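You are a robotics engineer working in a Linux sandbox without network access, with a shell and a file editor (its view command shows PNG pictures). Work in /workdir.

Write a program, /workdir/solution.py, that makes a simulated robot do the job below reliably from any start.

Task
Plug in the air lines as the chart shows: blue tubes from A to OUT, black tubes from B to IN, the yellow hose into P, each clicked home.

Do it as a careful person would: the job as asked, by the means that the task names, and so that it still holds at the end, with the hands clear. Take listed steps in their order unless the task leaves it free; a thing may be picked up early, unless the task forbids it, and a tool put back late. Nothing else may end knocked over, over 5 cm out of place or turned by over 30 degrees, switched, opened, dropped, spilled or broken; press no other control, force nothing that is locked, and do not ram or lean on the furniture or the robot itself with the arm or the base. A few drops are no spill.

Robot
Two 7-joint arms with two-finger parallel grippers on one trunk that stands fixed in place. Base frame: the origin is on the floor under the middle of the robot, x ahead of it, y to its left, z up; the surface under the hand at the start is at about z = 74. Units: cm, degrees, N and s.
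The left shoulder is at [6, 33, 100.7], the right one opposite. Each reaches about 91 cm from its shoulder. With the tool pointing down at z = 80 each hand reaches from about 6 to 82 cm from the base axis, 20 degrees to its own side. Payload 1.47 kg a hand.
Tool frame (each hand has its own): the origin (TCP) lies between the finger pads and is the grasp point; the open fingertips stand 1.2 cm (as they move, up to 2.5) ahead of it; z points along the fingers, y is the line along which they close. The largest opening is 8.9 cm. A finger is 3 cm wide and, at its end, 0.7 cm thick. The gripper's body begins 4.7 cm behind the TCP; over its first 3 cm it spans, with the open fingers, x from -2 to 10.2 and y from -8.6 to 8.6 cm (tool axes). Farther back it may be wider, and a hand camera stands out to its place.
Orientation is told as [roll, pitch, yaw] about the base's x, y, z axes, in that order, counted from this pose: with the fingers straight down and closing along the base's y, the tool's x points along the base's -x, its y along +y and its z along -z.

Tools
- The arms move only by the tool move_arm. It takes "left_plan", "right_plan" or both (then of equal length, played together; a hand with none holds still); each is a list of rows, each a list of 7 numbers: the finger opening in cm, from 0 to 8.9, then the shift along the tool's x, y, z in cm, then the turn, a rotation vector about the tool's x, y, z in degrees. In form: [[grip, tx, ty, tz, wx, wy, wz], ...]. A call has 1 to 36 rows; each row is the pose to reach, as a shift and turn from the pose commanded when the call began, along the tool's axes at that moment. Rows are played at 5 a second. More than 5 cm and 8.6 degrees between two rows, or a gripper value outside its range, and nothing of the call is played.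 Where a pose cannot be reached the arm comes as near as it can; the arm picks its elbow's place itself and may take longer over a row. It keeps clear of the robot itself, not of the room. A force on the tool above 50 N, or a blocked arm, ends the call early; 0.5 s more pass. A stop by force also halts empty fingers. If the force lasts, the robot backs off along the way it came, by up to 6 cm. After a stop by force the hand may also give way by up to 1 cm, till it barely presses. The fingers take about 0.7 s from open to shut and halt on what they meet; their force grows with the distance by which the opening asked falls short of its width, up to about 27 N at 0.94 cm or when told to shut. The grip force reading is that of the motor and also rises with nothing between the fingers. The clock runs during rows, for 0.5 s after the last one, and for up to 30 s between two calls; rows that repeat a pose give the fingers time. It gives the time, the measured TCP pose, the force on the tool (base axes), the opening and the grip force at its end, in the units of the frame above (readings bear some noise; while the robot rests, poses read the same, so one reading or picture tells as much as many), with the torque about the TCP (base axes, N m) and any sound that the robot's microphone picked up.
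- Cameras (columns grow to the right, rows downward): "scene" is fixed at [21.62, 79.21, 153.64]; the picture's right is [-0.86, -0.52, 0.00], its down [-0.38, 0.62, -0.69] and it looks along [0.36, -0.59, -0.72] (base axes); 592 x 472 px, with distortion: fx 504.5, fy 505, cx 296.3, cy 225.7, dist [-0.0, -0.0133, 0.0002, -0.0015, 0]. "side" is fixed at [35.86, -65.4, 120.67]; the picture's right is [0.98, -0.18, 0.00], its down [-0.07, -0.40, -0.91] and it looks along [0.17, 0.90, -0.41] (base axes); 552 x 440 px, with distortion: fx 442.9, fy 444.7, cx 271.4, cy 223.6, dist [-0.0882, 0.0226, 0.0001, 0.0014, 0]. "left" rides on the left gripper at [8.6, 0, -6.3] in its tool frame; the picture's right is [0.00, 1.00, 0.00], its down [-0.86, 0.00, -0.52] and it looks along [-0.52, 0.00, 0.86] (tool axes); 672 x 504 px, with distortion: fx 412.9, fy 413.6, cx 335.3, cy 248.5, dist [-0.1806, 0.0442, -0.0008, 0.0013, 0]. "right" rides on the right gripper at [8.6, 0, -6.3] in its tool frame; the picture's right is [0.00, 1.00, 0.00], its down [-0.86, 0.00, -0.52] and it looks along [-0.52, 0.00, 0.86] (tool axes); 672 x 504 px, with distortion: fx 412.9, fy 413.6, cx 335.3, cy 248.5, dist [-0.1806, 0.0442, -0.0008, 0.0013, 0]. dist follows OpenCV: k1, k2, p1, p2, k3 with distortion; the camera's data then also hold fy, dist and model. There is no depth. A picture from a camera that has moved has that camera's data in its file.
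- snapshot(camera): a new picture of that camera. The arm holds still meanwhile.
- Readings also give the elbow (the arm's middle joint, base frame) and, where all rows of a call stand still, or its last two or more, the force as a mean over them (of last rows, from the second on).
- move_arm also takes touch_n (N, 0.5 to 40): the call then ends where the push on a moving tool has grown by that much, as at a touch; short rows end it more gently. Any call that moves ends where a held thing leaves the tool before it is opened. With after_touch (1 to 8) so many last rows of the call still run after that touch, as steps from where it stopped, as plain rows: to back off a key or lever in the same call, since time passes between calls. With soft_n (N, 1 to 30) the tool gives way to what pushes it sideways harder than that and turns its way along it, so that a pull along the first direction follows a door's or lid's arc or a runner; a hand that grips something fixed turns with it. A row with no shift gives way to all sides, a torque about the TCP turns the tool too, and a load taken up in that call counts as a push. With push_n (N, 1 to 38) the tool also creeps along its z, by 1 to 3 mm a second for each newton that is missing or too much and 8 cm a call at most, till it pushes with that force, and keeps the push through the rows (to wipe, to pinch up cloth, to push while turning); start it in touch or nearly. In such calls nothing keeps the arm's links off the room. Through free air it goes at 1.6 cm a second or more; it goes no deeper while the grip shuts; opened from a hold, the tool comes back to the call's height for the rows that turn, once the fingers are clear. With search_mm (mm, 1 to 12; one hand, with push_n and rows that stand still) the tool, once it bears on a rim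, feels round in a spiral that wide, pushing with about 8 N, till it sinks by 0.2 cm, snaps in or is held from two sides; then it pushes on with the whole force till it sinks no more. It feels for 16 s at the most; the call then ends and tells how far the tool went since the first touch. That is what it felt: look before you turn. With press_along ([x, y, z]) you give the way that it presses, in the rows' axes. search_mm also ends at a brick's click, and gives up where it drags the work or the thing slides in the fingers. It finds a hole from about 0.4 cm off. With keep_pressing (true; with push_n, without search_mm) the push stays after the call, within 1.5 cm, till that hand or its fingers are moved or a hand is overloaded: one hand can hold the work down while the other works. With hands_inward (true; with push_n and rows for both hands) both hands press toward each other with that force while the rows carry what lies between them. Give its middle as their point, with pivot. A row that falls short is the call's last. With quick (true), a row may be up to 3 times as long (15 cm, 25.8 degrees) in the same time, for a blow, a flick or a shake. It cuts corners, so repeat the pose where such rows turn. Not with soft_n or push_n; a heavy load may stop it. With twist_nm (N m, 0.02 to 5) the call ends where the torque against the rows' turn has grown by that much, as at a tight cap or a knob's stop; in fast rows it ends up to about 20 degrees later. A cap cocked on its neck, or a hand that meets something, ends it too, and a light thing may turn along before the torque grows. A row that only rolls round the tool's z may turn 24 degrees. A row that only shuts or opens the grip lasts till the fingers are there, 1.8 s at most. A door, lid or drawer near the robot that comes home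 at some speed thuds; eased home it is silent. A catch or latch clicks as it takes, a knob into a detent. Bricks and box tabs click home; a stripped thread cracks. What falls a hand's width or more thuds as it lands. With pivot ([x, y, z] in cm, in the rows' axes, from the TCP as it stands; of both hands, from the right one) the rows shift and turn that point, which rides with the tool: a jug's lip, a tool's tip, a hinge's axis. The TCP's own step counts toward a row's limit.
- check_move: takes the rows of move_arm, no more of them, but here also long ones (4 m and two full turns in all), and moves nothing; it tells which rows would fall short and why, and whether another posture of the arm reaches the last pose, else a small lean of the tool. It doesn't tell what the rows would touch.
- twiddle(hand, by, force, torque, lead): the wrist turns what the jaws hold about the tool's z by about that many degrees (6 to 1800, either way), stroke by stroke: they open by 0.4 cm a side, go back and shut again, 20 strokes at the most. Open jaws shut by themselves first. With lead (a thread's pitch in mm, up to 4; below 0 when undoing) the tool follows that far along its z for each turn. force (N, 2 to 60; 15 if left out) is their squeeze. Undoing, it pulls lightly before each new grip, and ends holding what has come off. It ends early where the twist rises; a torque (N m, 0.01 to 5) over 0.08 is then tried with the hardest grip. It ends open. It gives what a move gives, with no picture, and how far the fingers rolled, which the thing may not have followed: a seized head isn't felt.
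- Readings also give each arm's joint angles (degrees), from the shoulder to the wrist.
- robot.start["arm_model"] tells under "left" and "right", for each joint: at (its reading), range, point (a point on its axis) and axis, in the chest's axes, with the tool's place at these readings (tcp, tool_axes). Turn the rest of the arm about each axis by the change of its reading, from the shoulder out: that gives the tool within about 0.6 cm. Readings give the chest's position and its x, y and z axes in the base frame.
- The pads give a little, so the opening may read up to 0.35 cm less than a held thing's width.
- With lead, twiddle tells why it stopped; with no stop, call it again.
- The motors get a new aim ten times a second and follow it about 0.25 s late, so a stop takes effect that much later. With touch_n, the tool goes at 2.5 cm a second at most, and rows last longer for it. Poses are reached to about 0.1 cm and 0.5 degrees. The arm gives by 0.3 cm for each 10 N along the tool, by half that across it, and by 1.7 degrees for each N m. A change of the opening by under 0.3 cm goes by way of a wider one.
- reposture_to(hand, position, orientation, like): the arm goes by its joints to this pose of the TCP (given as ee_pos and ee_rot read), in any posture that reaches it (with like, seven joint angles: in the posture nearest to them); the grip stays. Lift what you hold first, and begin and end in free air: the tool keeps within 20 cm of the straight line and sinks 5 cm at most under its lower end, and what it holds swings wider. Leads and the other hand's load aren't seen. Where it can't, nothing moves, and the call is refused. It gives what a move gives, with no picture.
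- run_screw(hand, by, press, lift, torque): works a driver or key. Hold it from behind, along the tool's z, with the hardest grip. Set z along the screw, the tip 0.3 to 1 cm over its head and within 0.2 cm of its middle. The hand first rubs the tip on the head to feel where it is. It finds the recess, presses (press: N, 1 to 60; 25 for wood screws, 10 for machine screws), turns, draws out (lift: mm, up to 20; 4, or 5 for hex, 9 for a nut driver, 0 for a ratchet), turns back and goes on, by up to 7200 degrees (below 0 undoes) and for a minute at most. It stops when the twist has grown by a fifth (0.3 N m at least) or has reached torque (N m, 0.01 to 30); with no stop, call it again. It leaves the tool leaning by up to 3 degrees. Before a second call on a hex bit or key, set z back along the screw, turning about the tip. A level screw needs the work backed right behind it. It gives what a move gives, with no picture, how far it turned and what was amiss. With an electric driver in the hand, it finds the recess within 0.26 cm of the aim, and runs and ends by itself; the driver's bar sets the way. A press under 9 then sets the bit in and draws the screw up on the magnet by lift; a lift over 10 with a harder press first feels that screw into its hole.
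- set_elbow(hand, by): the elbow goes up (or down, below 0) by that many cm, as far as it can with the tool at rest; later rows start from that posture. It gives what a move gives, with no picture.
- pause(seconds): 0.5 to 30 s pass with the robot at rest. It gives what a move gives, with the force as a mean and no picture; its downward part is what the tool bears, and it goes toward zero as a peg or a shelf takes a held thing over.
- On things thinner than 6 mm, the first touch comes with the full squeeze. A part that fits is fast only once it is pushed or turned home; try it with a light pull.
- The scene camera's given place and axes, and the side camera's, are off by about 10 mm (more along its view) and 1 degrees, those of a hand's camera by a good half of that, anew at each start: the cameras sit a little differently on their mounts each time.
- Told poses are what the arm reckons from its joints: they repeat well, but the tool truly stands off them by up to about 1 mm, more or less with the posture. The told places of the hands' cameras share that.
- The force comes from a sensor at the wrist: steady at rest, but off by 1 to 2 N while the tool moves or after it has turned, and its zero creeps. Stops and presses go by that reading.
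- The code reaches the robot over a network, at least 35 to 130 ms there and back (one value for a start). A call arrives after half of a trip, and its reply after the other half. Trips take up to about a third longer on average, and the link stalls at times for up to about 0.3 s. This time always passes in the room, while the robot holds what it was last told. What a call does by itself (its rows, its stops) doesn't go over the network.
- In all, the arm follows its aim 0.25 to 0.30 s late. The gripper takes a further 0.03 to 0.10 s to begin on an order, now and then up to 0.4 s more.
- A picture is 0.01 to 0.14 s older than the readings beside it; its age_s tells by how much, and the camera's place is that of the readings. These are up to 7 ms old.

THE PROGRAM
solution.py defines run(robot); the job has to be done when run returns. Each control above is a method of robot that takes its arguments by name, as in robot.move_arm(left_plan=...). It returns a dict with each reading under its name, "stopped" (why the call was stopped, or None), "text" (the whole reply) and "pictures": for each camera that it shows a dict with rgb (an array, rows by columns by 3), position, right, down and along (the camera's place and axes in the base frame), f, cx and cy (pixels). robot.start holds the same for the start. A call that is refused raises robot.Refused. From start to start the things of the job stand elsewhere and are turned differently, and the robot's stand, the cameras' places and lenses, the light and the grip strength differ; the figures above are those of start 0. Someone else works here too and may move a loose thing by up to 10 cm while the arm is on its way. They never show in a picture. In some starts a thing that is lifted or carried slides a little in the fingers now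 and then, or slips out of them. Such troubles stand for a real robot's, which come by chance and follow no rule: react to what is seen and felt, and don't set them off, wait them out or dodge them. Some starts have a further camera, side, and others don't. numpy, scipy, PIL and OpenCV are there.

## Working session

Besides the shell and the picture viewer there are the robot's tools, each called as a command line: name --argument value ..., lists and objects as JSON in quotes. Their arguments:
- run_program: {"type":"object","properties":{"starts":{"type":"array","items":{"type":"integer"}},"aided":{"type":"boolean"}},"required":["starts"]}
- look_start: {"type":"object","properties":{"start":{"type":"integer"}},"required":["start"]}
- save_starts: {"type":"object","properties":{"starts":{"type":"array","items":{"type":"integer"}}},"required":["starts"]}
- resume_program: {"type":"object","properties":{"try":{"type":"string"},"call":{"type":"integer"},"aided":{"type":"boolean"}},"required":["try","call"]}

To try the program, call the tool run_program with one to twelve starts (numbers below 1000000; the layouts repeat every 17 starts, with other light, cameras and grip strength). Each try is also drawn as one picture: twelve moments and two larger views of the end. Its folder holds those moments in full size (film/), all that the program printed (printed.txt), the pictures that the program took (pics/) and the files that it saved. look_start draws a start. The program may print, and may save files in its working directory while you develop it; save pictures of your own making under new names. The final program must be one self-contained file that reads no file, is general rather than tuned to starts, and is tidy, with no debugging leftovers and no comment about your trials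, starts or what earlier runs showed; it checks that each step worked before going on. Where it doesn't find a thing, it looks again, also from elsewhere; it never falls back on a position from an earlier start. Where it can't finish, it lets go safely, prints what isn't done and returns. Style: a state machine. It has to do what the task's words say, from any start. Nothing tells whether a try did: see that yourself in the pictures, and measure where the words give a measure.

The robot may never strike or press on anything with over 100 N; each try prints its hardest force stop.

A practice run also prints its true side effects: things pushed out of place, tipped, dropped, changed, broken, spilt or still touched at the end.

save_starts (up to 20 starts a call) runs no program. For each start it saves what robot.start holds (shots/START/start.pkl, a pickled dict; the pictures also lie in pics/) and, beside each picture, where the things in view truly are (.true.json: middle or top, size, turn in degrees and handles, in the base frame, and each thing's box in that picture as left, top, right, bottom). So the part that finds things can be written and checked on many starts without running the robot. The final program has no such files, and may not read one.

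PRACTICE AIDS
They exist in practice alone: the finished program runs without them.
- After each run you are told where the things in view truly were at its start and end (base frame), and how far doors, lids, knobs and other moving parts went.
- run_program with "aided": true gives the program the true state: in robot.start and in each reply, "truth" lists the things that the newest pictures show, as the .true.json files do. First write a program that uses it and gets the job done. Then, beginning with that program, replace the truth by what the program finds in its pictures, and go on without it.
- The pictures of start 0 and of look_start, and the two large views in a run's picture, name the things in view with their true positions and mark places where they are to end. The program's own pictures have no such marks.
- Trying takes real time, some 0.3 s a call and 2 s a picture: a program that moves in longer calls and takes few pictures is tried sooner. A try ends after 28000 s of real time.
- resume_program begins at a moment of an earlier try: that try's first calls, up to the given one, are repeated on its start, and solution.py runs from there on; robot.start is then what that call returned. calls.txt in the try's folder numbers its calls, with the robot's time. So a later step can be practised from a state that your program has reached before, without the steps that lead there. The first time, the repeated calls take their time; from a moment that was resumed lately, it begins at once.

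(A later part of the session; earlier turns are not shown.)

```bash
cd /workdir && cat mk.sh && wc -l src/* && cat src/e_job.py
```

```text
#!/bin/bash
cd /workdir
if [ "$1" = final ]; then cat src/a_head.py src/b_plugs.py src/c_hand.py src/d_plan.py src/e_job.py > solution.py
else cat src/a_head.py src/b_plugs.py src/c_hand.py src/d_plan.py src/e_job.py src/dev.py src/dev_run.py "$@" > solution.py; fi
python3 -m py_compile solution.py
  238 src/a_head.py
  162 src/b_plugs.py
  211 src/c_hand.py
  144 src/d_plan.py
   22 src/dev.py
   30 src/dev_run.py
  400 src/e_job.py
   14 src/t_ins.py
   33 src/t_land.py
   20 src/t_swing.py
 1274 total

# ---------------------------------------------------------------------------------------------
# The job

class State(Enum):
    FIND_BENCH = auto()
    CALIBRATE = auto()
    INSPECT = auto()
    SURVEY = auto()
    CHOOSE = auto()
    PICK = auto()
    PUT_DOWN = auto()
    LAY_OUT = auto()
    CARRY = auto()
    INSERT = auto()
    RECOVER = auto()
    FINISH = auto()
    DONE = auto()


class Job:
    """The state machine: each state is a method that returns the next state."""

    MAX_STEPS = 260
    MAX_SETBACKS = 20

    def __init__(self, robot):
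        self.robot = robot
        self.left, self.right = Hand(robot, "left"), Hand(robot, "right")
        self.hands = (self.left, self.right)
        self.hand = self.left       # the one at work; the other is parked
        self.calibrated = False
        self.filled = set()         # ports whose plugs have clicked home
        self.table = None           # the newest Survey
        self.looks = 0              # surveys in a row that showed nothing to take
        self.grip = None            # how the plug in hand is held
        self.grip_depth = 0.0       # how far its axis lies ahead of the grip point
        self.spot = None            # where it is to be laid down, unless it goes to a port
        self.free_ends = {}         # for each half-plugged line, where its other end should lie
        self.bystanders = []        # plugs that lay on the table while the last tube was in the air
        self.tried = []             # grips that failed or only shifted a plug
        self.setbacks = 0

    def run(self):
        state, steps = State.FIND_BENCH, 0
        while state is not State.DONE:
            steps += 1
            if state is State.SURVEY and steps > self.MAX_STEPS:
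                state = State.FINISH
            try:
                state = getattr(self, state.name.lower())()
            except (Setback, self.robot.Refused) as trouble:
                print(f"{state.name.lower()}: {trouble}")
                self.setbacks += 1
                state = State.RECOVER if self.setbacks <= self.MAX_SETBACKS + 3 else State.DONE
        missing = [port for port in PORT_Y if port not in self.filled]
        print(f"Not plugged in: {', '.join(missing)}." if missing else "All air lines are plugged in.")

    def use(self, hand):
        if hand is not self.hand:
            self.hand.park()
        self.hand = hand
        return hand

    def set_bench(self, bench):
        for hand in self.hands:
            hand.frame = bench

    @property
    def line(self):
        return next((line for line in LINES if not self.filled.issuperset(line.ports)), None)

    @property
    def port(self):
        return next(port for port in self.line.ports if port not in self.filled)

    @property
    def anchor(self):
        """The port that already holds the other end of the line in work, if one does."""
        return next((port for port in self.line.ports if port in self.filled), None)

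    @property
    def loose(self):
        """Whether the line in work is a tube that is not plugged in at either end."""
        return len(self.line.ports) == 2 and self.anchor is None

    def tethered(self, plug):
        return self.anchor is not None and plug.colour == self.line.colour

    # --- Finding the bench

    def find_bench(self):
        """Find the row of ports in the first pictures, or else search the table for it."""
        pictures = [self.robot.start["pictures"][hand.side] for hand in self.hands]
        bench = None if self.setbacks else guess_bench(pictures)
        self.set_bench(Frame((0.0, 0.0, NOMINAL_TABLE_Z)))
        self.right.park()
        for x in np.roll([40.0, 30.0, 47.0], self.setbacks):
            pictures = []
            for y in (25.0, 5.0, 40.0, -10.0):
                if bench is None:
                    self.use(self.left).travel(self.left.leaning((x, y), 28.0, 0.0, tilts=[15]))
                    pictures.append(self.left.picture())
                    bench = guess_bench(pictures)
        if bench is None:
            print("The ports were not found.")
            return State.FINISH
        self.set_bench(bench)
        return State.CALIBRATE

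    def calibrate(self):
        """Picture the ports from several sides, to fix the bench and the cameras' mounting."""
        shots = []
        for hand, middle in ((self.right, 16.0), (self.left, 10.0)):
            for aside, *aim in ((2, 29, 0, 8, 0), (-1, 27, -8, 32, 0), (4, 27, 35, 20, 0), (-6, 24, 10, 15, -18)):
                self.use(hand).face_ports(middle + aside, *aim)
                shots.append((hand.side, hand.picture()))
        bench, errors = self.left.frame, {hand.side: hand.camera_error for hand in self.hands}
        for _ in range(2):
            bench, errors, good = adjust_bundle(shots, bench, errors)
        if min(good.values()) < 3:
            raise Setback("the pictures of the ports do not agree")
        self.set_bench(bench)
        for hand in self.hands:
            hand.camera_error = errors[hand.side]
        self.calibrated = True
        return State.SURVEY

    # --- Looking and choosing

    def inspect(self):
        """Look at the ports, in case a plug has come out again."""
        for hand in sorted(self.hands, key=lambda hand: hand is not self.hand):
            self.use(hand).face_ports(17.0, 27.0, 8.0, 32.0)
            self.strike_off(empty_ports(hand.view()))
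        return State.SURVEY if self.line else State.FINISH

    def strike_off(self, ports):
        """Put these ports back on the list of those to be filled."""
        for line in LINES:
            for port in self.filled & ports & set(line.ports):
                print(f"The plug has come out of port {port}.")
                self.filled.remove(port)
                self.free_ends[line] = np.array([-14.0, PORT_Y[port]])
                self.looks = 1

    def look_from(self, hand, eye, height, yaw):
        self.use(hand).opening = WIDE_OPEN
        hand.travel(hand.leaning(eye + CAMERA_MOUNT[0] * heading(yaw), height, yaw))
        return hand.map_table((-15.0, eye[1] + 15.0 * heading(yaw)[1]), (22.0, 33.0))

    def survey(self):
        """Look where a tube's free end was laid and at the whole table, each time from more sides."""
        if self.line is None:
            return State.INSPECT
        maps, views = [], []
        if self.anchor:
            hand = self.right if PORT_Y[self.port] < 0 else self.left
            yaw = hand.sign * 90.0
            maps.append(self.look_from(hand, self.free_ends[self.line] - 11.0 * heading(yaw), 24.0, yaw))
        if self.looks or not self.anchor or self.port == "pusher OUT":
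            views += [(-34.0, -22.0, 35.0, 0.0), (-34.0, 6.0, 35.0, 0.0), (-17.0, 27.0, 31.0, 90.0)]
        if self.looks:
            views += [(-17.0, 40.0, 24.0, 90.0), (-2.0, 20.0, 28.0, 180.0), (-17.0, -20.0, 28.0, 90.0)]
        nudge = np.array([-2.0, -5.0]) * max(self.looks - 1, 0)
        maps += [self.look_from(self.left, nudge + (x, y), height, yaw) for x, y, height, yaw in views]
        for table in maps:
            self.strike_off(empty_ports(table.view))
        self.table = Survey(maps, self.filled)
        return State.CHOOSE

    def choose(self):
        """Choose the next plug and the grip on it, or one that has to be shifted first."""
        self.spot = None
        if self.tidy_up():
            return State.PICK
        plugs = self.free_plug() if self.anchor else self.table.of_colour(self.line.colour)
        hands = [hand for hand in ([self.left] if self.loose else self.hands) if port_pose(hand, self.port) is not None]
        grips = [Grip(hand, plug) for hand in hands for plug in plugs]
        grips = [grip for grip in grips if grip.possible(self.filled) and grip.room(self.table) > 0.55]
        if grips:
            # A plug near the table's end goes first, or another tube might drag it over the edge.
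            self.grip = min(grips, key=lambda grip: (
                self.repeats(grip) + abs(grip.pose()[3]) / 100 - grip.plug.score + 2.0 * grip.strain()
                + abs(port_pose(grip.hand, self.port)[5]) / 20 + under_loop(grip.plug, self.filled)
                - max(grip.plug.neck[1] - 40.0, 0.0) / 8))
            return State.PICK
        if self.plan_shift(plugs, lambda plug: np.r_[min(plug.neck[0], -11.0), plug.neck[1], plug.yaw], hands):
            return State.PICK
        self.looks += 1
        if self.looks <= 3:
            return State.SURVEY
        print(f"No {self.line.colour} plug can be taken for port {self.port}.")
        return State.FINISH

    def free_plug(self):
        """The other plug of the half-plugged line, as a list of one or none."""
        def astray(plug):
            return np.linalg.norm(plug.at(3.0) - self.free_ends[self.line])

        plugs = [plug for plug in self.table.of_colour(self.line.colour)
                 if self.slack(plug) > -3.0 and not any(plug.near(other, 1.5, 15) for other in self.bystanders)]
        return [plug for plug in sorted(plugs, key=astray)[:1] if self.looks or astray(plug) < 11.0]

    def slack(self, plug):
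        """How much tube is to spare if this is the free plug of a half-plugged line."""
        if not self.tethered(plug):
            return np.inf
        return TUBE_LENGTH - np.linalg.norm(plug.neck - [SEATED_NECK, PORT_Y[self.anchor]])

    def in_the_way(self, plug):
        """Whether a plug that is needed later lies where the next loops will hang."""
        if plug.neck[0] < LOOP_FRONT:
            return False
        if plug.colour == "yellow":
            return self.loose and "2B" not in self.filled
        return (plug.colour == "black" and 20 < plug.yaw < 160 and plug.neck[1] < 37.0
                and self.line.colour == "blue" and (self.loose or self.port == "pusher OUT"))

    def tidy_up(self):
        """Plan to move such a plug: the hose's to the front, a black tube's lengthways to the left."""
        yellow, black = ([plug for plug in self.table.of_colour(colour) if self.in_the_way(plug)]
                         for colour in ("yellow", "black"))
        return (any(self.plan_shift(yellow, lambda _: np.array([-27.0, -29.0, yaw]), self.hands) for yaw in (55, 35))
                or self.plan_shift(black, lambda plug: np.array([min(plug.neck[0], -8.0), 40.0, 90.0]), [self.left]))

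    def repeats(self, grip):
        return sum(grip.ahead == other.ahead and grip.plug.near(other.plug, 4.0, 60) for other in self.tried)

    def plan_shift(self, plugs, wish, takers):
        """Plan to lay one of the plugs where one of the takers can get a true grip on it."""
        def cost(grip):
            return (4.0 * max(0.7 - grip.room(self.table), 0) + abs(grip.roll) / 12 + grip.turn / 400
                    + 1.2 * (grip.ahead != BODY_GRIP) + 1.5 * self.repeats(grip) + 0.3 * (grip.hand is not self.hand)
                    + grip.strain() + 2.0 * under_loop(grip.plug, self.filled))

        grips = [Grip(hand, plug, ahead, turn, roll) for hand in self.hands for plug in plugs for turn in (0, 180)
                 for ahead, roll in [(TUBE_GRIP, 0)] + [(BODY_GRIP, roll) for roll in (0, 8, -8, 16, -16, 24, -24)]]
        for grip in sorted(grips, key=cost):
            if self.repeats(grip) >= 3 or not grip.possible(self.filled):
                continue
            spot = free_spot(self.table, grip.plug, wish(grip.plug), lambda spot: (
                self.slack(spot) > 5.0 and not spot.near(grip.plug, 4.0, 180) and not self.in_the_way(spot)
                and grip.possible(self.filled, spot) and abs(grip.pose(spot)[3] - grip.pose()[3]) < 180
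                and any(Grip(hand, spot).possible(self.filled) for hand in takers)))
            if spot is not None:
                self.grip, self.spot = grip, spot
                return True
        return False

    # --- Handling a plug

    def pick(self):
        """Look again from close by, come down till a fingertip meets the table, and grip."""
        hand = self.use(self.grip.hand)
        self.tried.append(self.grip)
        hand.opening = NARROW_OPEN
        hand.travel(backed_off(self.grip.pose(), HOVER_HEIGHT))
        plug = self.grip.plug
        if not hand.map_table(plug.at(1.0), (9.0, 9.0)).shows(plug):
            raise Setback(f"the {plug.colour} plug does not show where it was seen")
        self.looks = 0
        pose = self.grip.pose()
        hand.move(backed_off(pose, 2.5), step=2.5)
        hand.move(backed_off(pose, 1.0), step=0.75)
        hand.shift(1.6 * tool_axes(pose)[:, 2], step=0.25, touch_n=3.0)
        hand.grip(0.0)
        width = hand.reading("gripper_width")
        self.grip_depth = hand.pose[2] - PLUG_RADIUS[plug.colour]
        if width < 0.3:
            raise Setback(f"the fingers closed without the {plug.colour} plug")
        hand.carrying = True
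        if self.spot is not None:
            return State.PUT_DOWN
        if self.grip_depth > 0.3 or abs(width + 0.1 - 2 * PLUG_RADIUS[plug.colour]) > 0.25:
            raise Setback(f"the grip on the {plug.colour} plug is not true")
        return State.LAY_OUT if self.loose else State.CARRY

    def put_down(self):
        hand, goal = self.hand, self.grip.pose(self.spot)
        hand.move(backed_off(hand.pose, 3.0), backed_off(goal, 3.0), backed_off(goal, 1.0), step=2.0)
        self.let_go()
        return State.SURVEY

    def let_go(self):
        """Lower the held plug till it touches, open the fingers and draw them back."""
        hand = self.hand
        hand.shift([0, 0, 0.2 - hand.pose[2]], step=0.3, touch_n=3.0)
        hand.grip(HALF_OPEN)
        if self.tethered(self.grip.plug):
            self.free_ends[self.line] = hand.pose[:2]
        hand.move(backed_off(hand.pose, HOVER_HEIGHT), step=2.5)

    def lay_out(self):
        """Lift the tube till it hangs free, set its far end down in the open, and lay it to the port."""
        hand = self.hand
        goal = port_pose(hand, self.port)
        landing = self.free_ends[self.line] = landing_place(self.table, hand, self.line)
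        self.bystanders = self.table.plugs
        hand.move(*lifting_path(hand, self.filled), step=3.0, gently=True)
        above = hanging_pose(hand, landing, self.port)
        hand.move(above, step=3.0, gently=True)
        hand.shift([0, 0, 0], hold=2 * SWING_ROWS)
        # Once the end has stopped swinging, the tube is laid nearly taut so that the end does not skid.
        hand.move(*(hand.leaning(above[:2] + share * (goal[:2] - above[:2]), height, above[3] * (1 - share))
                    for share, height in ((0.0, 43.0), (0.4, 38.0), (0.8, 30.0), (1.0, 21.0))),
                  raised(goal, 10.0) - [1.5, 0, 0, 0, 0, 0], step=2.2, gently=True)
        return State.INSERT

    def carry(self):
        hand = self.hand
        start, goal = hand.pose, port_pose(hand, self.port)
        hand.move(raised(start, 5.0), raised((start + goal) / 2, 12.0) - [3.0, 0, 0, 0, 0, 0],
                  raised(goal, 10.0) - [1.5, 0, 0, 0, 0, 0], step=2.5, gently=True)
        return State.INSERT

    def insert(self):
        """Feel the stem into the port, push it home, and let go once it has clicked and holds."""
        hand = self.hand
        goal = backed_off(port_pose(hand, self.port), self.grip_depth)
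        for search_mm in (5, 8):
            hand.move(goal - [0.5, 0, 0, 0, 0, 0], step=1.5)
            hand.move(goal, goal, goal)
            unloaded, hand.clicked = hand.force[0], False
            hand.push(hold=2, search_mm=search_mm)
            if not hand.clicked and hand.pose[0] > PORT_APPROACH + 1.2:
                # A plug that sits askew in the fingers jams; with its stem in the port it is levered straight.
                hand.shift((goal - hand.pose)[:3] * [0, 1.5, 1.5], step=0.2)
                hand.push(hold=10)
            if self.holds(unloaded):
                break
        else:
            raise Setback(f"the plug did not click into port {self.port}")
        self.filled.add(self.port)
        self.tried = []
        hand.grip(NARROW_OPEN + 0.1)
        hand.move(backed_off(hand.pose, 3.0) - [0.3, 0, 0, 0, 0, 0],
                  backed_off(hand.pose, 11.0) - [5.0, 0, 0, 0, 0, 0], step=2.5)
        return State.SURVEY

    def holds(self, unloaded):
        """Pull till the plug resists or is out.  Without a click it must resist more than a jam can."""
        hand = self.hand
        for _ in range(10):
            hand.shift([-0.35, 0, 0], hold=2)
            pull = hand.force[0] - unloaded
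            if pull > (5.0 if hand.clicked else 25.0):
                hand.shift([pull / ARM_STIFFNESS, 0, 0], step=0.35)
                return True
            if hand.pose[0] < PORT_APPROACH:
                break
        return False

    # --- Ending a step that failed, and ending the job

    def recover(self):
        """Lay down what is held, get clear of the table and start afresh with a thorough look."""
        hand = self.hand
        for step in (self.lay_aside, self.bring_down, self.let_go):
            if hand.carrying:
                with suppress(Setback):
                    step()
        hand.grip(max(hand.opening, NARROW_OPEN))
        with suppress(Setback):
            hand.move(backed_off(hand.pose, np.clip(TRAVEL_HEIGHT - hand.pose[2], 0.0, 8.0)))
        with suppress(Setback):
            place = hand.frame.from_base(RESTING * [1, hand.sign, 1])
            hand.travel(pose_at(place, place[2], hand.sign * 45.0))
        if self.setbacks > self.MAX_SETBACKS:
            return State.FINISH
        if not self.calibrated:
            return State.FIND_BENCH
        self.looks = max(self.looks, 1)
        return State.INSPECT if self.filled else State.SURVEY

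    def lay_aside(self):
        """Lay a hanging tube out along the table again."""
        hand, pose = self.hand, self.hand.pose
        if pose[2] > TRAVEL_HEIGHT:
            path = ((11.0, HANG_HEIGHT), (11.0, 43.0), (21.0, 38.0), (31.0, 28.0), (39.0, 16.0), (42.0, 6.0))
            hand.move(hand.leaning(pose[:2], HANG_HEIGHT, pose[3]),
                      *(hand.leaning((-23.0, y), height, 90.0) for y, height in path), step=2.2, gently=True)

    def bring_down(self):
        """Take the held plug to a free spot just over the table."""
        hand, pose = self.hand, self.hand.pose
        wish = np.array([np.clip(pose[0], -24.0, -15.0), pose[1], pose[3]])
        spot = free_spot(self.table, self.grip.plug, wish,
                         lambda spot: self.slack(spot) > 5.0 and Grip(hand, spot).possible(self.filled))
        goal = hand.leaning(wish[:2] if spot is None else spot.at(BODY_GRIP), 2.0, pose[3])
        hand.move(np.r_[min(pose[0], -7.0), pose[1], max(pose[2], 4.0), pose[3:]], raised(goal, 4.0), goal, step=2.0)

    def finish(self):
        for hand in self.hands:
            hand.park()
        return State.DONE


def run(robot):
    Job(robot).run()
```

```bash
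cd /workdir && cat src/a_head.py && cat src/c_hand.py
```

```text
"""Plug in the air lines of a pneumatic bench as its chart shows.

Lengths are in cm, angles in degrees and forces in N.  Most work is done in the bench frame:
its origin is on the table under the mouth of port P, x points into the ports and z up.
"""
import itertools
from collections import namedtuple
from contextlib import suppress
from copy import copy
from dataclasses import dataclass, replace
from enum import Enum, auto

import cv2
import numpy as np
from scipy import ndimage
from scipy.optimize import least_squares
from scipy.spatial import cKDTree
from scipy.spatial.transform import Rotation

# The equipment, in the bench frame.
NOMINAL_TABLE_Z = 74.0
PORT_HEIGHT = 5.8
PORT_Y = {"pusher OUT": 33.0, "pusher IN": 21.0, "1B": 9.8, "1A": 5.0, "P": 0.0,
          "2B": -5.0, "2A": -9.8, "lifter OUT": -21.0, "lifter IN": -33.0}
PORT_MOUTHS = np.array([[0.0, y, PORT_HEIGHT] for y in PORT_Y.values()])
AIR_OUTLET = np.array([1.8, -42.5])
TABLE_FRONT, TABLE_SIDE = -36.0, 64.0
TUBE_LENGTH = 40.0
SEATED_NECK = -3.3          # x of the neck of a plug that is home
LOOP_FRONT = -21.0          # x up to which a finished line hangs over the table
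# Boxes that reach back from a front face: (front x, right y, left y, bottom z, top z).
BLOCKS = [(0.9, -47.0, 37.0, 0.0, 0.5), (2.2, -12.3, 12.3, 0.0, 9.6), (3.2, -9.5, 9.5, 9.6, 13.0),
          (2.2, 19.2, 34.8, 0.0, 9.6), (2.2, -34.8, -19.2, 0.0, 9.6), (2.2, -46.0, -39.0, 0.0, 14.0),
          (11.0, -25.0, 25.0, 0.0, 36.0)]

# The lines of the chart, in the order of the task.
Line = namedtuple("Line", "colour ports")
LINES = [Line("blue", ("2A", "lifter OUT")), Line("blue", ("1A", "pusher OUT")),
         Line("black", ("2B", "lifter IN")), Line("black", ("1B", "pusher IN")), Line("yellow", ("P",))]
COLOURS = ("blue", "black", "yellow")
PLUG_RADIUS = {"blue": 0.75, "black": 0.75, "yellow": 0.87}
AXIS_HEIGHT = 0.75          # of a plug that lies on the table
BODY_GRIP, TUBE_GRIP = 1.05, -2.4           # where to hold, ahead of a plug's neck

# The robot.
SHOULDER = np.array([6.0, 33.0, 100.7])     # the left one, in the base frame
PARKING = np.array([30.0, 62.0, 103.0])     # for the left hand, out of the way ...
RESTING = np.array([35.0, 30.0, 105.0])     # ... and in free air over the table
UPPER_ARM, FOREARM, WRIST_OFFSET, WRIST_LENGTH = 29.8, 35.1, 7.6, 24.7
TOOL_DOWN = np.diag([-1.0, 1.0, -1.0])
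CAMERA_MOUNT = np.array([8.6, 0.0, -6.3])
ARM_STIFFNESS = 22.0        # N per cm, across the fingers
WIDE_OPEN, HALF_OPEN, NARROW_OPEN = 8.9, 5.0, 2.8
FINGERTIP = 2.5             # ahead of the TCP, with the fingers nearly shut
GRIP_POINT = FINGERTIP - AXIS_HEIGHT        # where the axis of a plug taken off the table lies
TRAVEL_HEIGHT, HOVER_HEIGHT = 17.0, 12.5
PORT_APPROACH = -4.0        # x of the grip point, with the stem just short of the port ...
PORT_HOME = -2.0            # ... and with the plug home
HANG_HEIGHT = 49.0          # of the grip point, with a tube hanging clear of the table
HANG_OFFSET = 9.7           # how far behind the grip point the tube's free end then hangs
LANDING_SKID = 1.0          # how far it skids toward the robot as it is set down
SWING_ROWS = 6              # the period of a hanging tube, in rows


def heading(yaw):
    return np.array([np.cos(np.radians(yaw)), np.sin(np.radians(yaw))])


def wrap(angle):
    return (angle + 180.0) % 360.0 - 180.0


def ramp(values, low, high):
    return np.clip((values - low) / (high - low), 0.0, 1.0)


class Frame:
    """An upright frame, given by its origin and yaw in the base frame."""

    def __init__(self, origin=(0.0, 0.0, 0.0), yaw=0.0):
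        self.origin = np.array(origin, float)
        self.yaw = yaw
        self.axes = Rotation.from_euler("z", yaw, degrees=True).as_matrix()

    def to_base(self, points):
        return np.asarray(points) @ self.axes.T + self.origin

    def from_base(self, points):
        return (np.asarray(points) - self.origin) @ self.axes


class View:
    """A picture whose camera pose is corrected for its mounting error and put in a frame."""

    def __init__(self, picture, error=np.zeros(6), frame=Frame()):
        axes = np.array([picture["right"], picture["down"], picture["along"]], float).T
        self.rgb = picture["rgb"]
        self.centre = frame.from_base(picture["position"] + axes @ error[:3])
        self.axes = frame.axes.T @ axes @ Rotation.from_rotvec(error[3:]).as_matrix()
        self.focal = np.array([picture["f"], picture.get("fy", picture["f"])])
        self.middle = np.array([picture["cx"], picture["cy"]])
        self.dist = np.array(picture.get("dist", np.zeros(5)), float)

    def project(self, points):
        """Pixels of the points; those far outside the field of view get a large negative one."""
        local = (np.asarray(points) - self.centre) @ self.axes
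        depth = np.maximum(local[..., 2], 1e-3)
        x, y = local[..., 0] / depth, local[..., 1] / depth
        r2 = x * x + y * y
        k1, k2, p1, p2, k3 = self.dist
        radial = 1 + r2 * (k1 + r2 * (k2 + r2 * k3))
        bent = np.stack([x * radial + 2 * p1 * x * y + p2 * (r2 + 2 * x * x),
                         y * radial + 2 * p2 * x * y + p1 * (r2 + 2 * y * y)], -1)
        return np.where((r2 < 2.0)[..., None], bent * self.focal + self.middle, -1000.0)

    def back_project(self, pixels, height):
        """Where the pixels' rays meet the level plane at that height."""
        matrix = np.array([[self.focal[0], 0, self.middle[0]], [0, self.focal[1], self.middle[1]], [0, 0, 1]])
        flat = cv2.undistortPoints(np.array(pixels, float).reshape(-1, 1, 2), matrix, self.dist)[:, 0]
        rays = np.c_[flat, np.ones(len(flat))] @ self.axes.T
        return self.centre + rays * ((height - self.centre[2]) / rays[:, 2:])

    def sample(self, points):
        """Colours at a 2-D array of points, and whether each is in the picture."""
        pixels = self.project(points).astype(np.float32)
        rows, columns = self.rgb.shape[:2]
        inside = ((pixels >= 1) & (pixels <= [columns - 2, rows - 2])).all(-1)
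        return cv2.remap(self.rgb, pixels, None, cv2.INTER_LINEAR).astype(np.float32), inside


# ---------------------------------------------------------------------------------------------
# Finding the ports

def port_holes(rgb):
    """Pixel centres of the dark holes inside blue rings."""
    image = rgb.astype(np.float32)
    smooth = cv2.GaussianBlur(image, (0, 0), 0.7) + 4
    blueness = np.log(smooth[..., 2] / smooth[..., 0])
    cast = np.median(blueness)
    blue = blueness - cast > 0.62
    excess = image[..., 2] - image[..., 0] * np.exp(cast)
    discs, _ = ndimage.label(ndimage.binary_fill_holes(blue))
    centres = []
    for index, (rows, columns) in enumerate(ndimage.find_objects(discs), 1):
        if min(rows.start, columns.start) < 1 or rows.stop >= rgb.shape[0] or columns.stop >= rgb.shape[1]:
            continue
        disc = discs[rows, columns] == index
        hole = disc & ~blue[rows, columns]
        if hole.sum() < 4 or not 0.03 < hole.sum() / disc.sum() < 0.5 or disc.mean() < 0.5:
            continue
        hole = ndimage.binary_dilation(hole, np.ones((3, 3)), iterations=2 if hole.sum() > 60 else 1)
        patch = excess[rows, columns]
        ring = patch[disc & ~hole]
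        if len(ring):
            weight = np.clip(1 - patch / (0.75 * np.median(ring)), 0, 0.66) * hole
            if weight.any():
                row, column = ndimage.center_of_mass(weight)
                centres.append((columns.start + column, rows.start + row))
    return np.array(centres).reshape(-1, 2)


def empty_ports(view):
    """The ports whose holes show in a calibrated view."""
    holes = port_holes(view.rgb)
    reaches = 0.5 * view.focal[0] / np.linalg.norm(PORT_MOUTHS - view.centre, axis=1)
    return {port for port, pixel, reach in zip(PORT_Y, view.project(PORT_MOUTHS), reaches)
            if (np.linalg.norm(holes - pixel, axis=1) < reach).any()}


def guess_bench(pictures):
    """Match the row of ports to the rings in uncalibrated pictures; None if it is unclear."""
    height = NOMINAL_TABLE_Z + PORT_HEIGHT
    rings = [View(picture).back_project(holes, height)[:, :2]
             for picture in pictures for holes in [port_holes(picture["rgb"])] if len(holes)]
    if not rings:
        return None
    rings = np.concatenate(rings)
    guesses = []
    for ring, port_y, yaw in itertools.product(rings, PORT_Y.values(), range(-30, 31, 2)):
        along = heading(yaw + 90)
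        origin = ring - port_y * along
        ports = origin + PORT_MOUTHS[:, 1:2] * along
        misses = np.linalg.norm(ports[:, None] - rings, axis=2).min(1)
        guesses.append((np.exp(-(misses / 2.2) ** 2).sum(), origin, yaw))
    score, origin, yaw = max(guesses, key=lambda guess: guess[0])
    rival = max((s for s, o, _ in guesses if np.linalg.norm(o - origin) > 4.0), default=0.0)
    if score < 4.5 or score - rival < 0.8:
        return None
    return Frame((*origin, NOMINAL_TABLE_Z), yaw)


def match_holes(view, holes):
    """Pairs (port index, pixel) under the common shift that explains the most holes."""
    expected = view.project(PORT_MOUTHS)
    offsets = holes[:, None] - expected
    reach = 1.3 * view.focal[0] / np.linalg.norm(PORT_MOUTHS - view.centre, axis=1)
    best = []
    for hole, port in zip(*np.nonzero(np.linalg.norm(offsets, axis=2) < 2.5 * reach)):
        close = np.linalg.norm(offsets - offsets[hole, port], axis=2) < reach
        merit = close.sum() - np.linalg.norm(offsets[hole, port]) / reach[port] / 3
        best.append((merit, [(p, holes[h]) for h, p in zip(*np.nonzero(close))]))
    return max(best, key=lambda option: option[0])[1] if best else []


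def adjust_bundle(shots, bench, errors):
    """Fit the bench's pose and both hand cameras' mounting errors to the port holes.

    shots are (side, picture) pairs.  Returns the bench, the errors and, for each side, in how
    many pictures at least three holes agree with the fit.
    """
    sides = list(errors)
    seen = []
    for side, picture in shots:
        pairs = match_holes(View(picture, errors[side], bench), port_holes(picture["rgb"]))
        if len(pairs) >= 2:
            seen.append((sides.index(side), picture, [p for p, _ in pairs], np.array([h for _, h in pairs])))
    mount_spread = np.repeat([0.6, 0.012], 3)
    pose_spread = np.repeat([0.04, 0.001], 3)

    def misses(x):
        ports = Frame(x[:3], x[3]).to_base(PORT_MOUTHS)
        mounts, wobbles = x[4:16].reshape(2, 6), x[16:].reshape(-1, 6)
        return [View(picture, mounts[hand] * mount_spread + wobble * pose_spread).project(ports[which]) - pixels
                for (hand, picture, which, pixels), wobble in zip(seen, wobbles)]

    def residuals(x):
        return np.concatenate([miss.ravel() / 0.2 for miss in misses(x)] + [x[4:]])

    x = np.concatenate([bench.origin, [bench.yaw], *(errors[side] / mount_spread for side in sides),
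                        np.zeros(6 * len(seen))])
    for loss in ("soft_l1", "cauchy"):
        x = least_squares(residuals, x, loss=loss, f_scale=2.0, max_nfev=60).x
    good = {side: 0 for side in sides}
    for (hand, *_), miss in zip(seen, misses(x)):
        good[sides[hand]] += (np.linalg.norm(miss, axis=1) < 1.0).sum() >= 3
    return Frame(x[:3], x[3]), dict(zip(sides, x[4:16].reshape(2, 6) * mount_spread)), good


# ---------------------------------------------------------------------------------------------
# Moving a hand

class Setback(Exception):
    """A step did not work; the job looks afresh and goes on."""


def pose_at(place, height, yaw, tilt=0.0, roll=0.0):
    """A hand's pose: its grip point, its yaw, and how far its fingers lean ahead and to the left."""
    return np.array([place[0], place[1], height, yaw, tilt, roll], float)


def tool_axes(pose):
    return Rotation.from_euler("ZXY", [pose[3], pose[5], -pose[4]], degrees=True).as_matrix() @ TOOL_DOWN


def tool_centre(pose):
    return pose[:3] - GRIP_POINT * tool_axes(pose)[:, 2]


def between(start, end, share):
    """A pose on the way from one to another; the lean changes evenly in the bench's axes."""
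    pose = start + share * (end - start)
    lean = sum(weight * complex(*known[4:]) * np.exp(1j * np.radians(known[3] - pose[3]))
               for weight, known in ((1 - share, start), (share, end)))
    return np.r_[pose[:4], lean.real, lean.imag]


def raised(pose, height):
    return np.r_[pose[:2], max(pose[2], height), pose[3:]]


class Hand:
    """One arm with its gripper and camera, commanded in the bench frame."""

    def __init__(self, robot, side):
        self.robot, self.side = robot, side
        self.sign = 1 if side == "left" else -1
        self.reply = robot.start
        self.frame = Frame()
        self.camera_error = np.zeros(6)
        self.opening = WIDE_OPEN
        self.carrying = False
        self.clicked = False        # set by the sound of a latch

    def reading(self, name):
        return self.reply[f"{self.side}_{name}"]

    @property
    def pose(self):
        axes = self.frame.axes.T @ Rotation.from_euler("xyz", self.reading("ee_rot"), degrees=True).as_matrix()
        yaw, roll, pitch = Rotation.from_matrix(axes).as_euler("ZXY", degrees=True)
        grip = self.frame.from_base(self.reading("ee_pos")) - GRIP_POINT * axes[:, 2]
        roughly = self.bearing(grip) + self.sign * (self.reading("joint angles")[6] + 180.0)
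        return np.r_[grip, roughly + wrap(yaw - roughly), -pitch, roll]

    @property
    def force(self):
        return np.array(self.reply.get(f"{self.side}_mean force", self.reading("force"))) @ self.frame.axes

    @property
    def shoulder(self):
        return self.frame.from_base(SHOULDER * [1, self.sign, 1])

    def bearing(self, place):
        x, y = place[:2] - self.shoulder[:2]
        return np.degrees(np.arctan2(y, x))

    def unwrapped(self, place, yaw):
        """The yaw as the wrist reaches it; it turns only one way from the arm's own direction."""
        middle = self.bearing(place) + self.sign * 150.0
        return middle + wrap(yaw - middle)

    def strain(self, pose):
        """How far the arm must stretch, or its elbow swing out for the wrist: 0 is easy, 1 its limit."""
        axes = tool_axes(pose)
        span = (tool_centre(pose) - WRIST_LENGTH * axes[:, 2] - self.shoulder) @ axes
        spare = UPPER_ARM + FOREARM - np.hypot(span[2], np.hypot(span[0], span[1]) - WRIST_OFFSET)
        far, length = np.linalg.norm(span), FOREARM + WRIST_OFFSET
        swing = np.arccos(np.clip((length ** 2 + far ** 2 - UPPER_ARM ** 2) / (2 * length * far), -1, 0.99))
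        up = axes[2] - span * (span @ axes[2]) / far ** 2
        forearm = np.cos(swing) * span / far - np.sin(swing) * up / np.linalg.norm(up)
        roughly = self.sign * (pose[3] - self.bearing(pose))
        natural, most = (roughly + wrap(-self.sign * np.degrees(np.arctan2(way[1], -way[0])) - roughly)
                         for way in (forearm, span))
        most = max(most + np.degrees(swing), natural + 1.0)
        return max((6.0 - spare) / 4.5, (13.0 - natural) / (most - natural), (natural - 315.0) / 20.0, 0.0)

    def leaning(self, place, height, yaw, tilts=range(-40, 41, 5)):
        """That pose, leaning by as little as brings it within easy reach."""
        leans = sorted(itertools.product(tilts, range(-40, 41, 5)), key=lambda lean: np.hypot(*lean))
        poses = [pose_at(place, height, yaw, *lean) for lean in leans if np.hypot(*lean) <= 40]
        easy = next((pose for pose in poses if self.strain(pose) < 0.55), None)
        return min(poses, key=self.strain) if easy is None else easy

    def play(self, rows, **options):
        """Play rows; returns why they were stopped, if they were."""
        plan = [[float(value) for value in (self.opening, *row)] for row in rows]
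        self.reply = self.robot.move_arm(**{f"{self.side}_plan": plan}, **options)
        sounds = str(self.reply.get("heard", ""))
        self.clicked |= "snap" in sounds
        if self.carrying and self.reading("gripper_width") < 0.25:
            self.carrying = False
            raise Setback(f"the {self.side} hand lost its hold")
        if "pop" in sounds:
            raise Setback("a plug was heard to come out")
        return self.reply["stopped"]

    def move(self, *targets, step=4.0, gently=False, may_unwind=True):
        """Go through the poses.  Gentle moves are shaped so that a hanging tube does not swing."""
        poses, last = [], self.pose
        for target in targets:
            change = target - last
            count = int(np.ceil(max(np.linalg.norm(change[:3]) / step, np.linalg.norm(change[3:]) / 7.0, 1)))
            poses += [between(last, target, (i + 1) / count) for i in range(count)]
            last = target
        while poses:
            start = self.pose
            count = min(len(poses), 30)
            while np.abs(poses[count - 1][3:] - start[3:]).sum() > 170:
                count -= 1
            part, poses = np.array(poses[:count]), poses[count:]
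            if gently:
                padded = np.vstack([[start] * (SWING_ROWS - 1), part, [part[-1]] * (SWING_ROWS - 1)])
                part = np.array([padded[i:i + SWING_ROWS].mean(0) for i in range(count + SWING_ROWS - 1)])
            axes, centre = tool_axes(start), tool_centre(start)
            stopped = self.play([[*(tool_centre(pose) - centre) @ axes,
                                  *Rotation.from_matrix(axes.T @ tool_axes(pose)).as_rotvec(degrees=True)]
                                 for pose in part])
            if stopped:
                raise Setback(f"the {self.side} arm was stopped: {stopped}")
            misses = part - self.pose
            if np.linalg.norm(misses[-1, :3]) > 1.5 or np.linalg.norm(misses[-1, 3:]) > 6.0:
                if not (may_unwind and self.unwind()):
                    raise Setback(f"the {self.side} arm fell short")
                rest = part[np.linalg.norm(misses, axis=1).argmin():]
                return self.move(*rest, *poses, step=step, gently=gently, may_unwind=False)

    def shift(self, vector, step=1.0, hold=0, **options):
        """Shift the tool by a vector in the bench's axes; returns why it stopped, if it did."""
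        count = int(np.clip(np.ceil(np.linalg.norm(vector) / step), 1, 30))
        local = np.asarray(vector, float) @ tool_axes(self.pose)
        return self.play([[*(local * min((i + 1) / count, 1)), 0, 0, 0] for i in range(count + hold)], **options)

    def push(self, **options):
        """Press toward the ports with the force that a plug needs."""
        self.shift([0, 0, 0], push_n=22.0, press_along=tool_axes(self.pose)[0].tolist(), **options)

    def grip(self, opening):
        self.opening, self.carrying = opening, False
        self.shift([0, 0, 0], hold=2)

    def travel(self, target):
        """Go to a pose with empty fingers, passing above everything on the bench."""
        self.move(raised(self.pose, TRAVEL_HEIGHT), raised(target, TRAVEL_HEIGHT), target)
        self.unwind()

    def park(self):
        place = self.frame.from_base(PARKING * [1, self.sign, 1])
        if np.linalg.norm(self.pose[:3] - place) > 3.0:
            self.travel(pose_at(place, place[2], self.sign * 70.0 - self.frame.yaw))

    def unwind(self):
        """Give a twisted arm its natural posture again if there is room; returns whether it did."""
        pose = self.pose
        front, right, left, _, top = np.array(BLOCKS).T
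        gaps = np.maximum([front - pose[0], np.maximum(right - pose[1], pose[1] - left), pose[2] - top], 0.0)
        if abs(self.reading("joint angles")[2]) < 30.0 or min(pose[2], *np.linalg.norm(gaps, axis=0)) < 22.0:
            return False
        bearing = self.bearing(pose)
        like = np.array([-self.sign * (bearing + self.frame.yaw), 0.0, 0.0, 110.0, 0.0, 80.0,
                         np.clip(self.sign * (pose[3] - bearing) - 180.0, -170.0, 170.0)])
        try:
            self.reply = self.robot.reposture_to(hand=self.side, position=self.reading("ee_pos"),
                                                 orientation=self.reading("ee_rot"), like=like.tolist())
        except self.robot.Refused:
            return False
        return True

    def picture(self):
        return self.robot.snapshot(camera=self.side)["pictures"][self.side]

    def view(self):
        return View(self.picture(), self.camera_error, self.frame)

    def face_ports(self, y, distance, yaw, tilt, roll=0.0):
        """Aim the camera at that point of the row of ports; y, yaw and roll count toward the hand's own side."""
        pose = pose_at((0, 0), 0, self.sign * yaw, tilt, self.sign * roll)
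        sight = [0, 0, GRIP_POINT] - CAMERA_MOUNT - distance * np.array([-0.43, 0.0, 0.9])
        pose[:3] = [0.0, self.sign * y, PORT_HEIGHT] + tool_axes(pose) @ sight
        self.opening = WIDE_OPEN
        self.travel(pose)

    def map_table(self, middle, half_size):
        view = self.view()
        axes, half_gap = tool_axes(self.pose), self.reading("gripper_width") / 2
        eye = (view.centre - tool_centre(self.pose)) @ axes

        def visible(points):
            rays = points - view.centre
            seen = np.linalg.norm(rays[..., :2], axis=-1) < -1.25 * rays[..., 2]
            rays = rays @ axes
            for face in (1.7, 0.0, -1.7):
                hit = eye + rays * ((face - eye[0]) / np.minimum(rays[..., :1], -1e-6))
                aside, behind = np.abs(hit[..., 1]) - half_gap, FINGERTIP + 0.3 - hit[..., 2]
                seen &= (behind < 0) | (aside < -0.4) | (aside > 1.4 + 0.6 * behind)
            return seen

        return TableMap(view, visible, middle, np.array(half_size, float))
```

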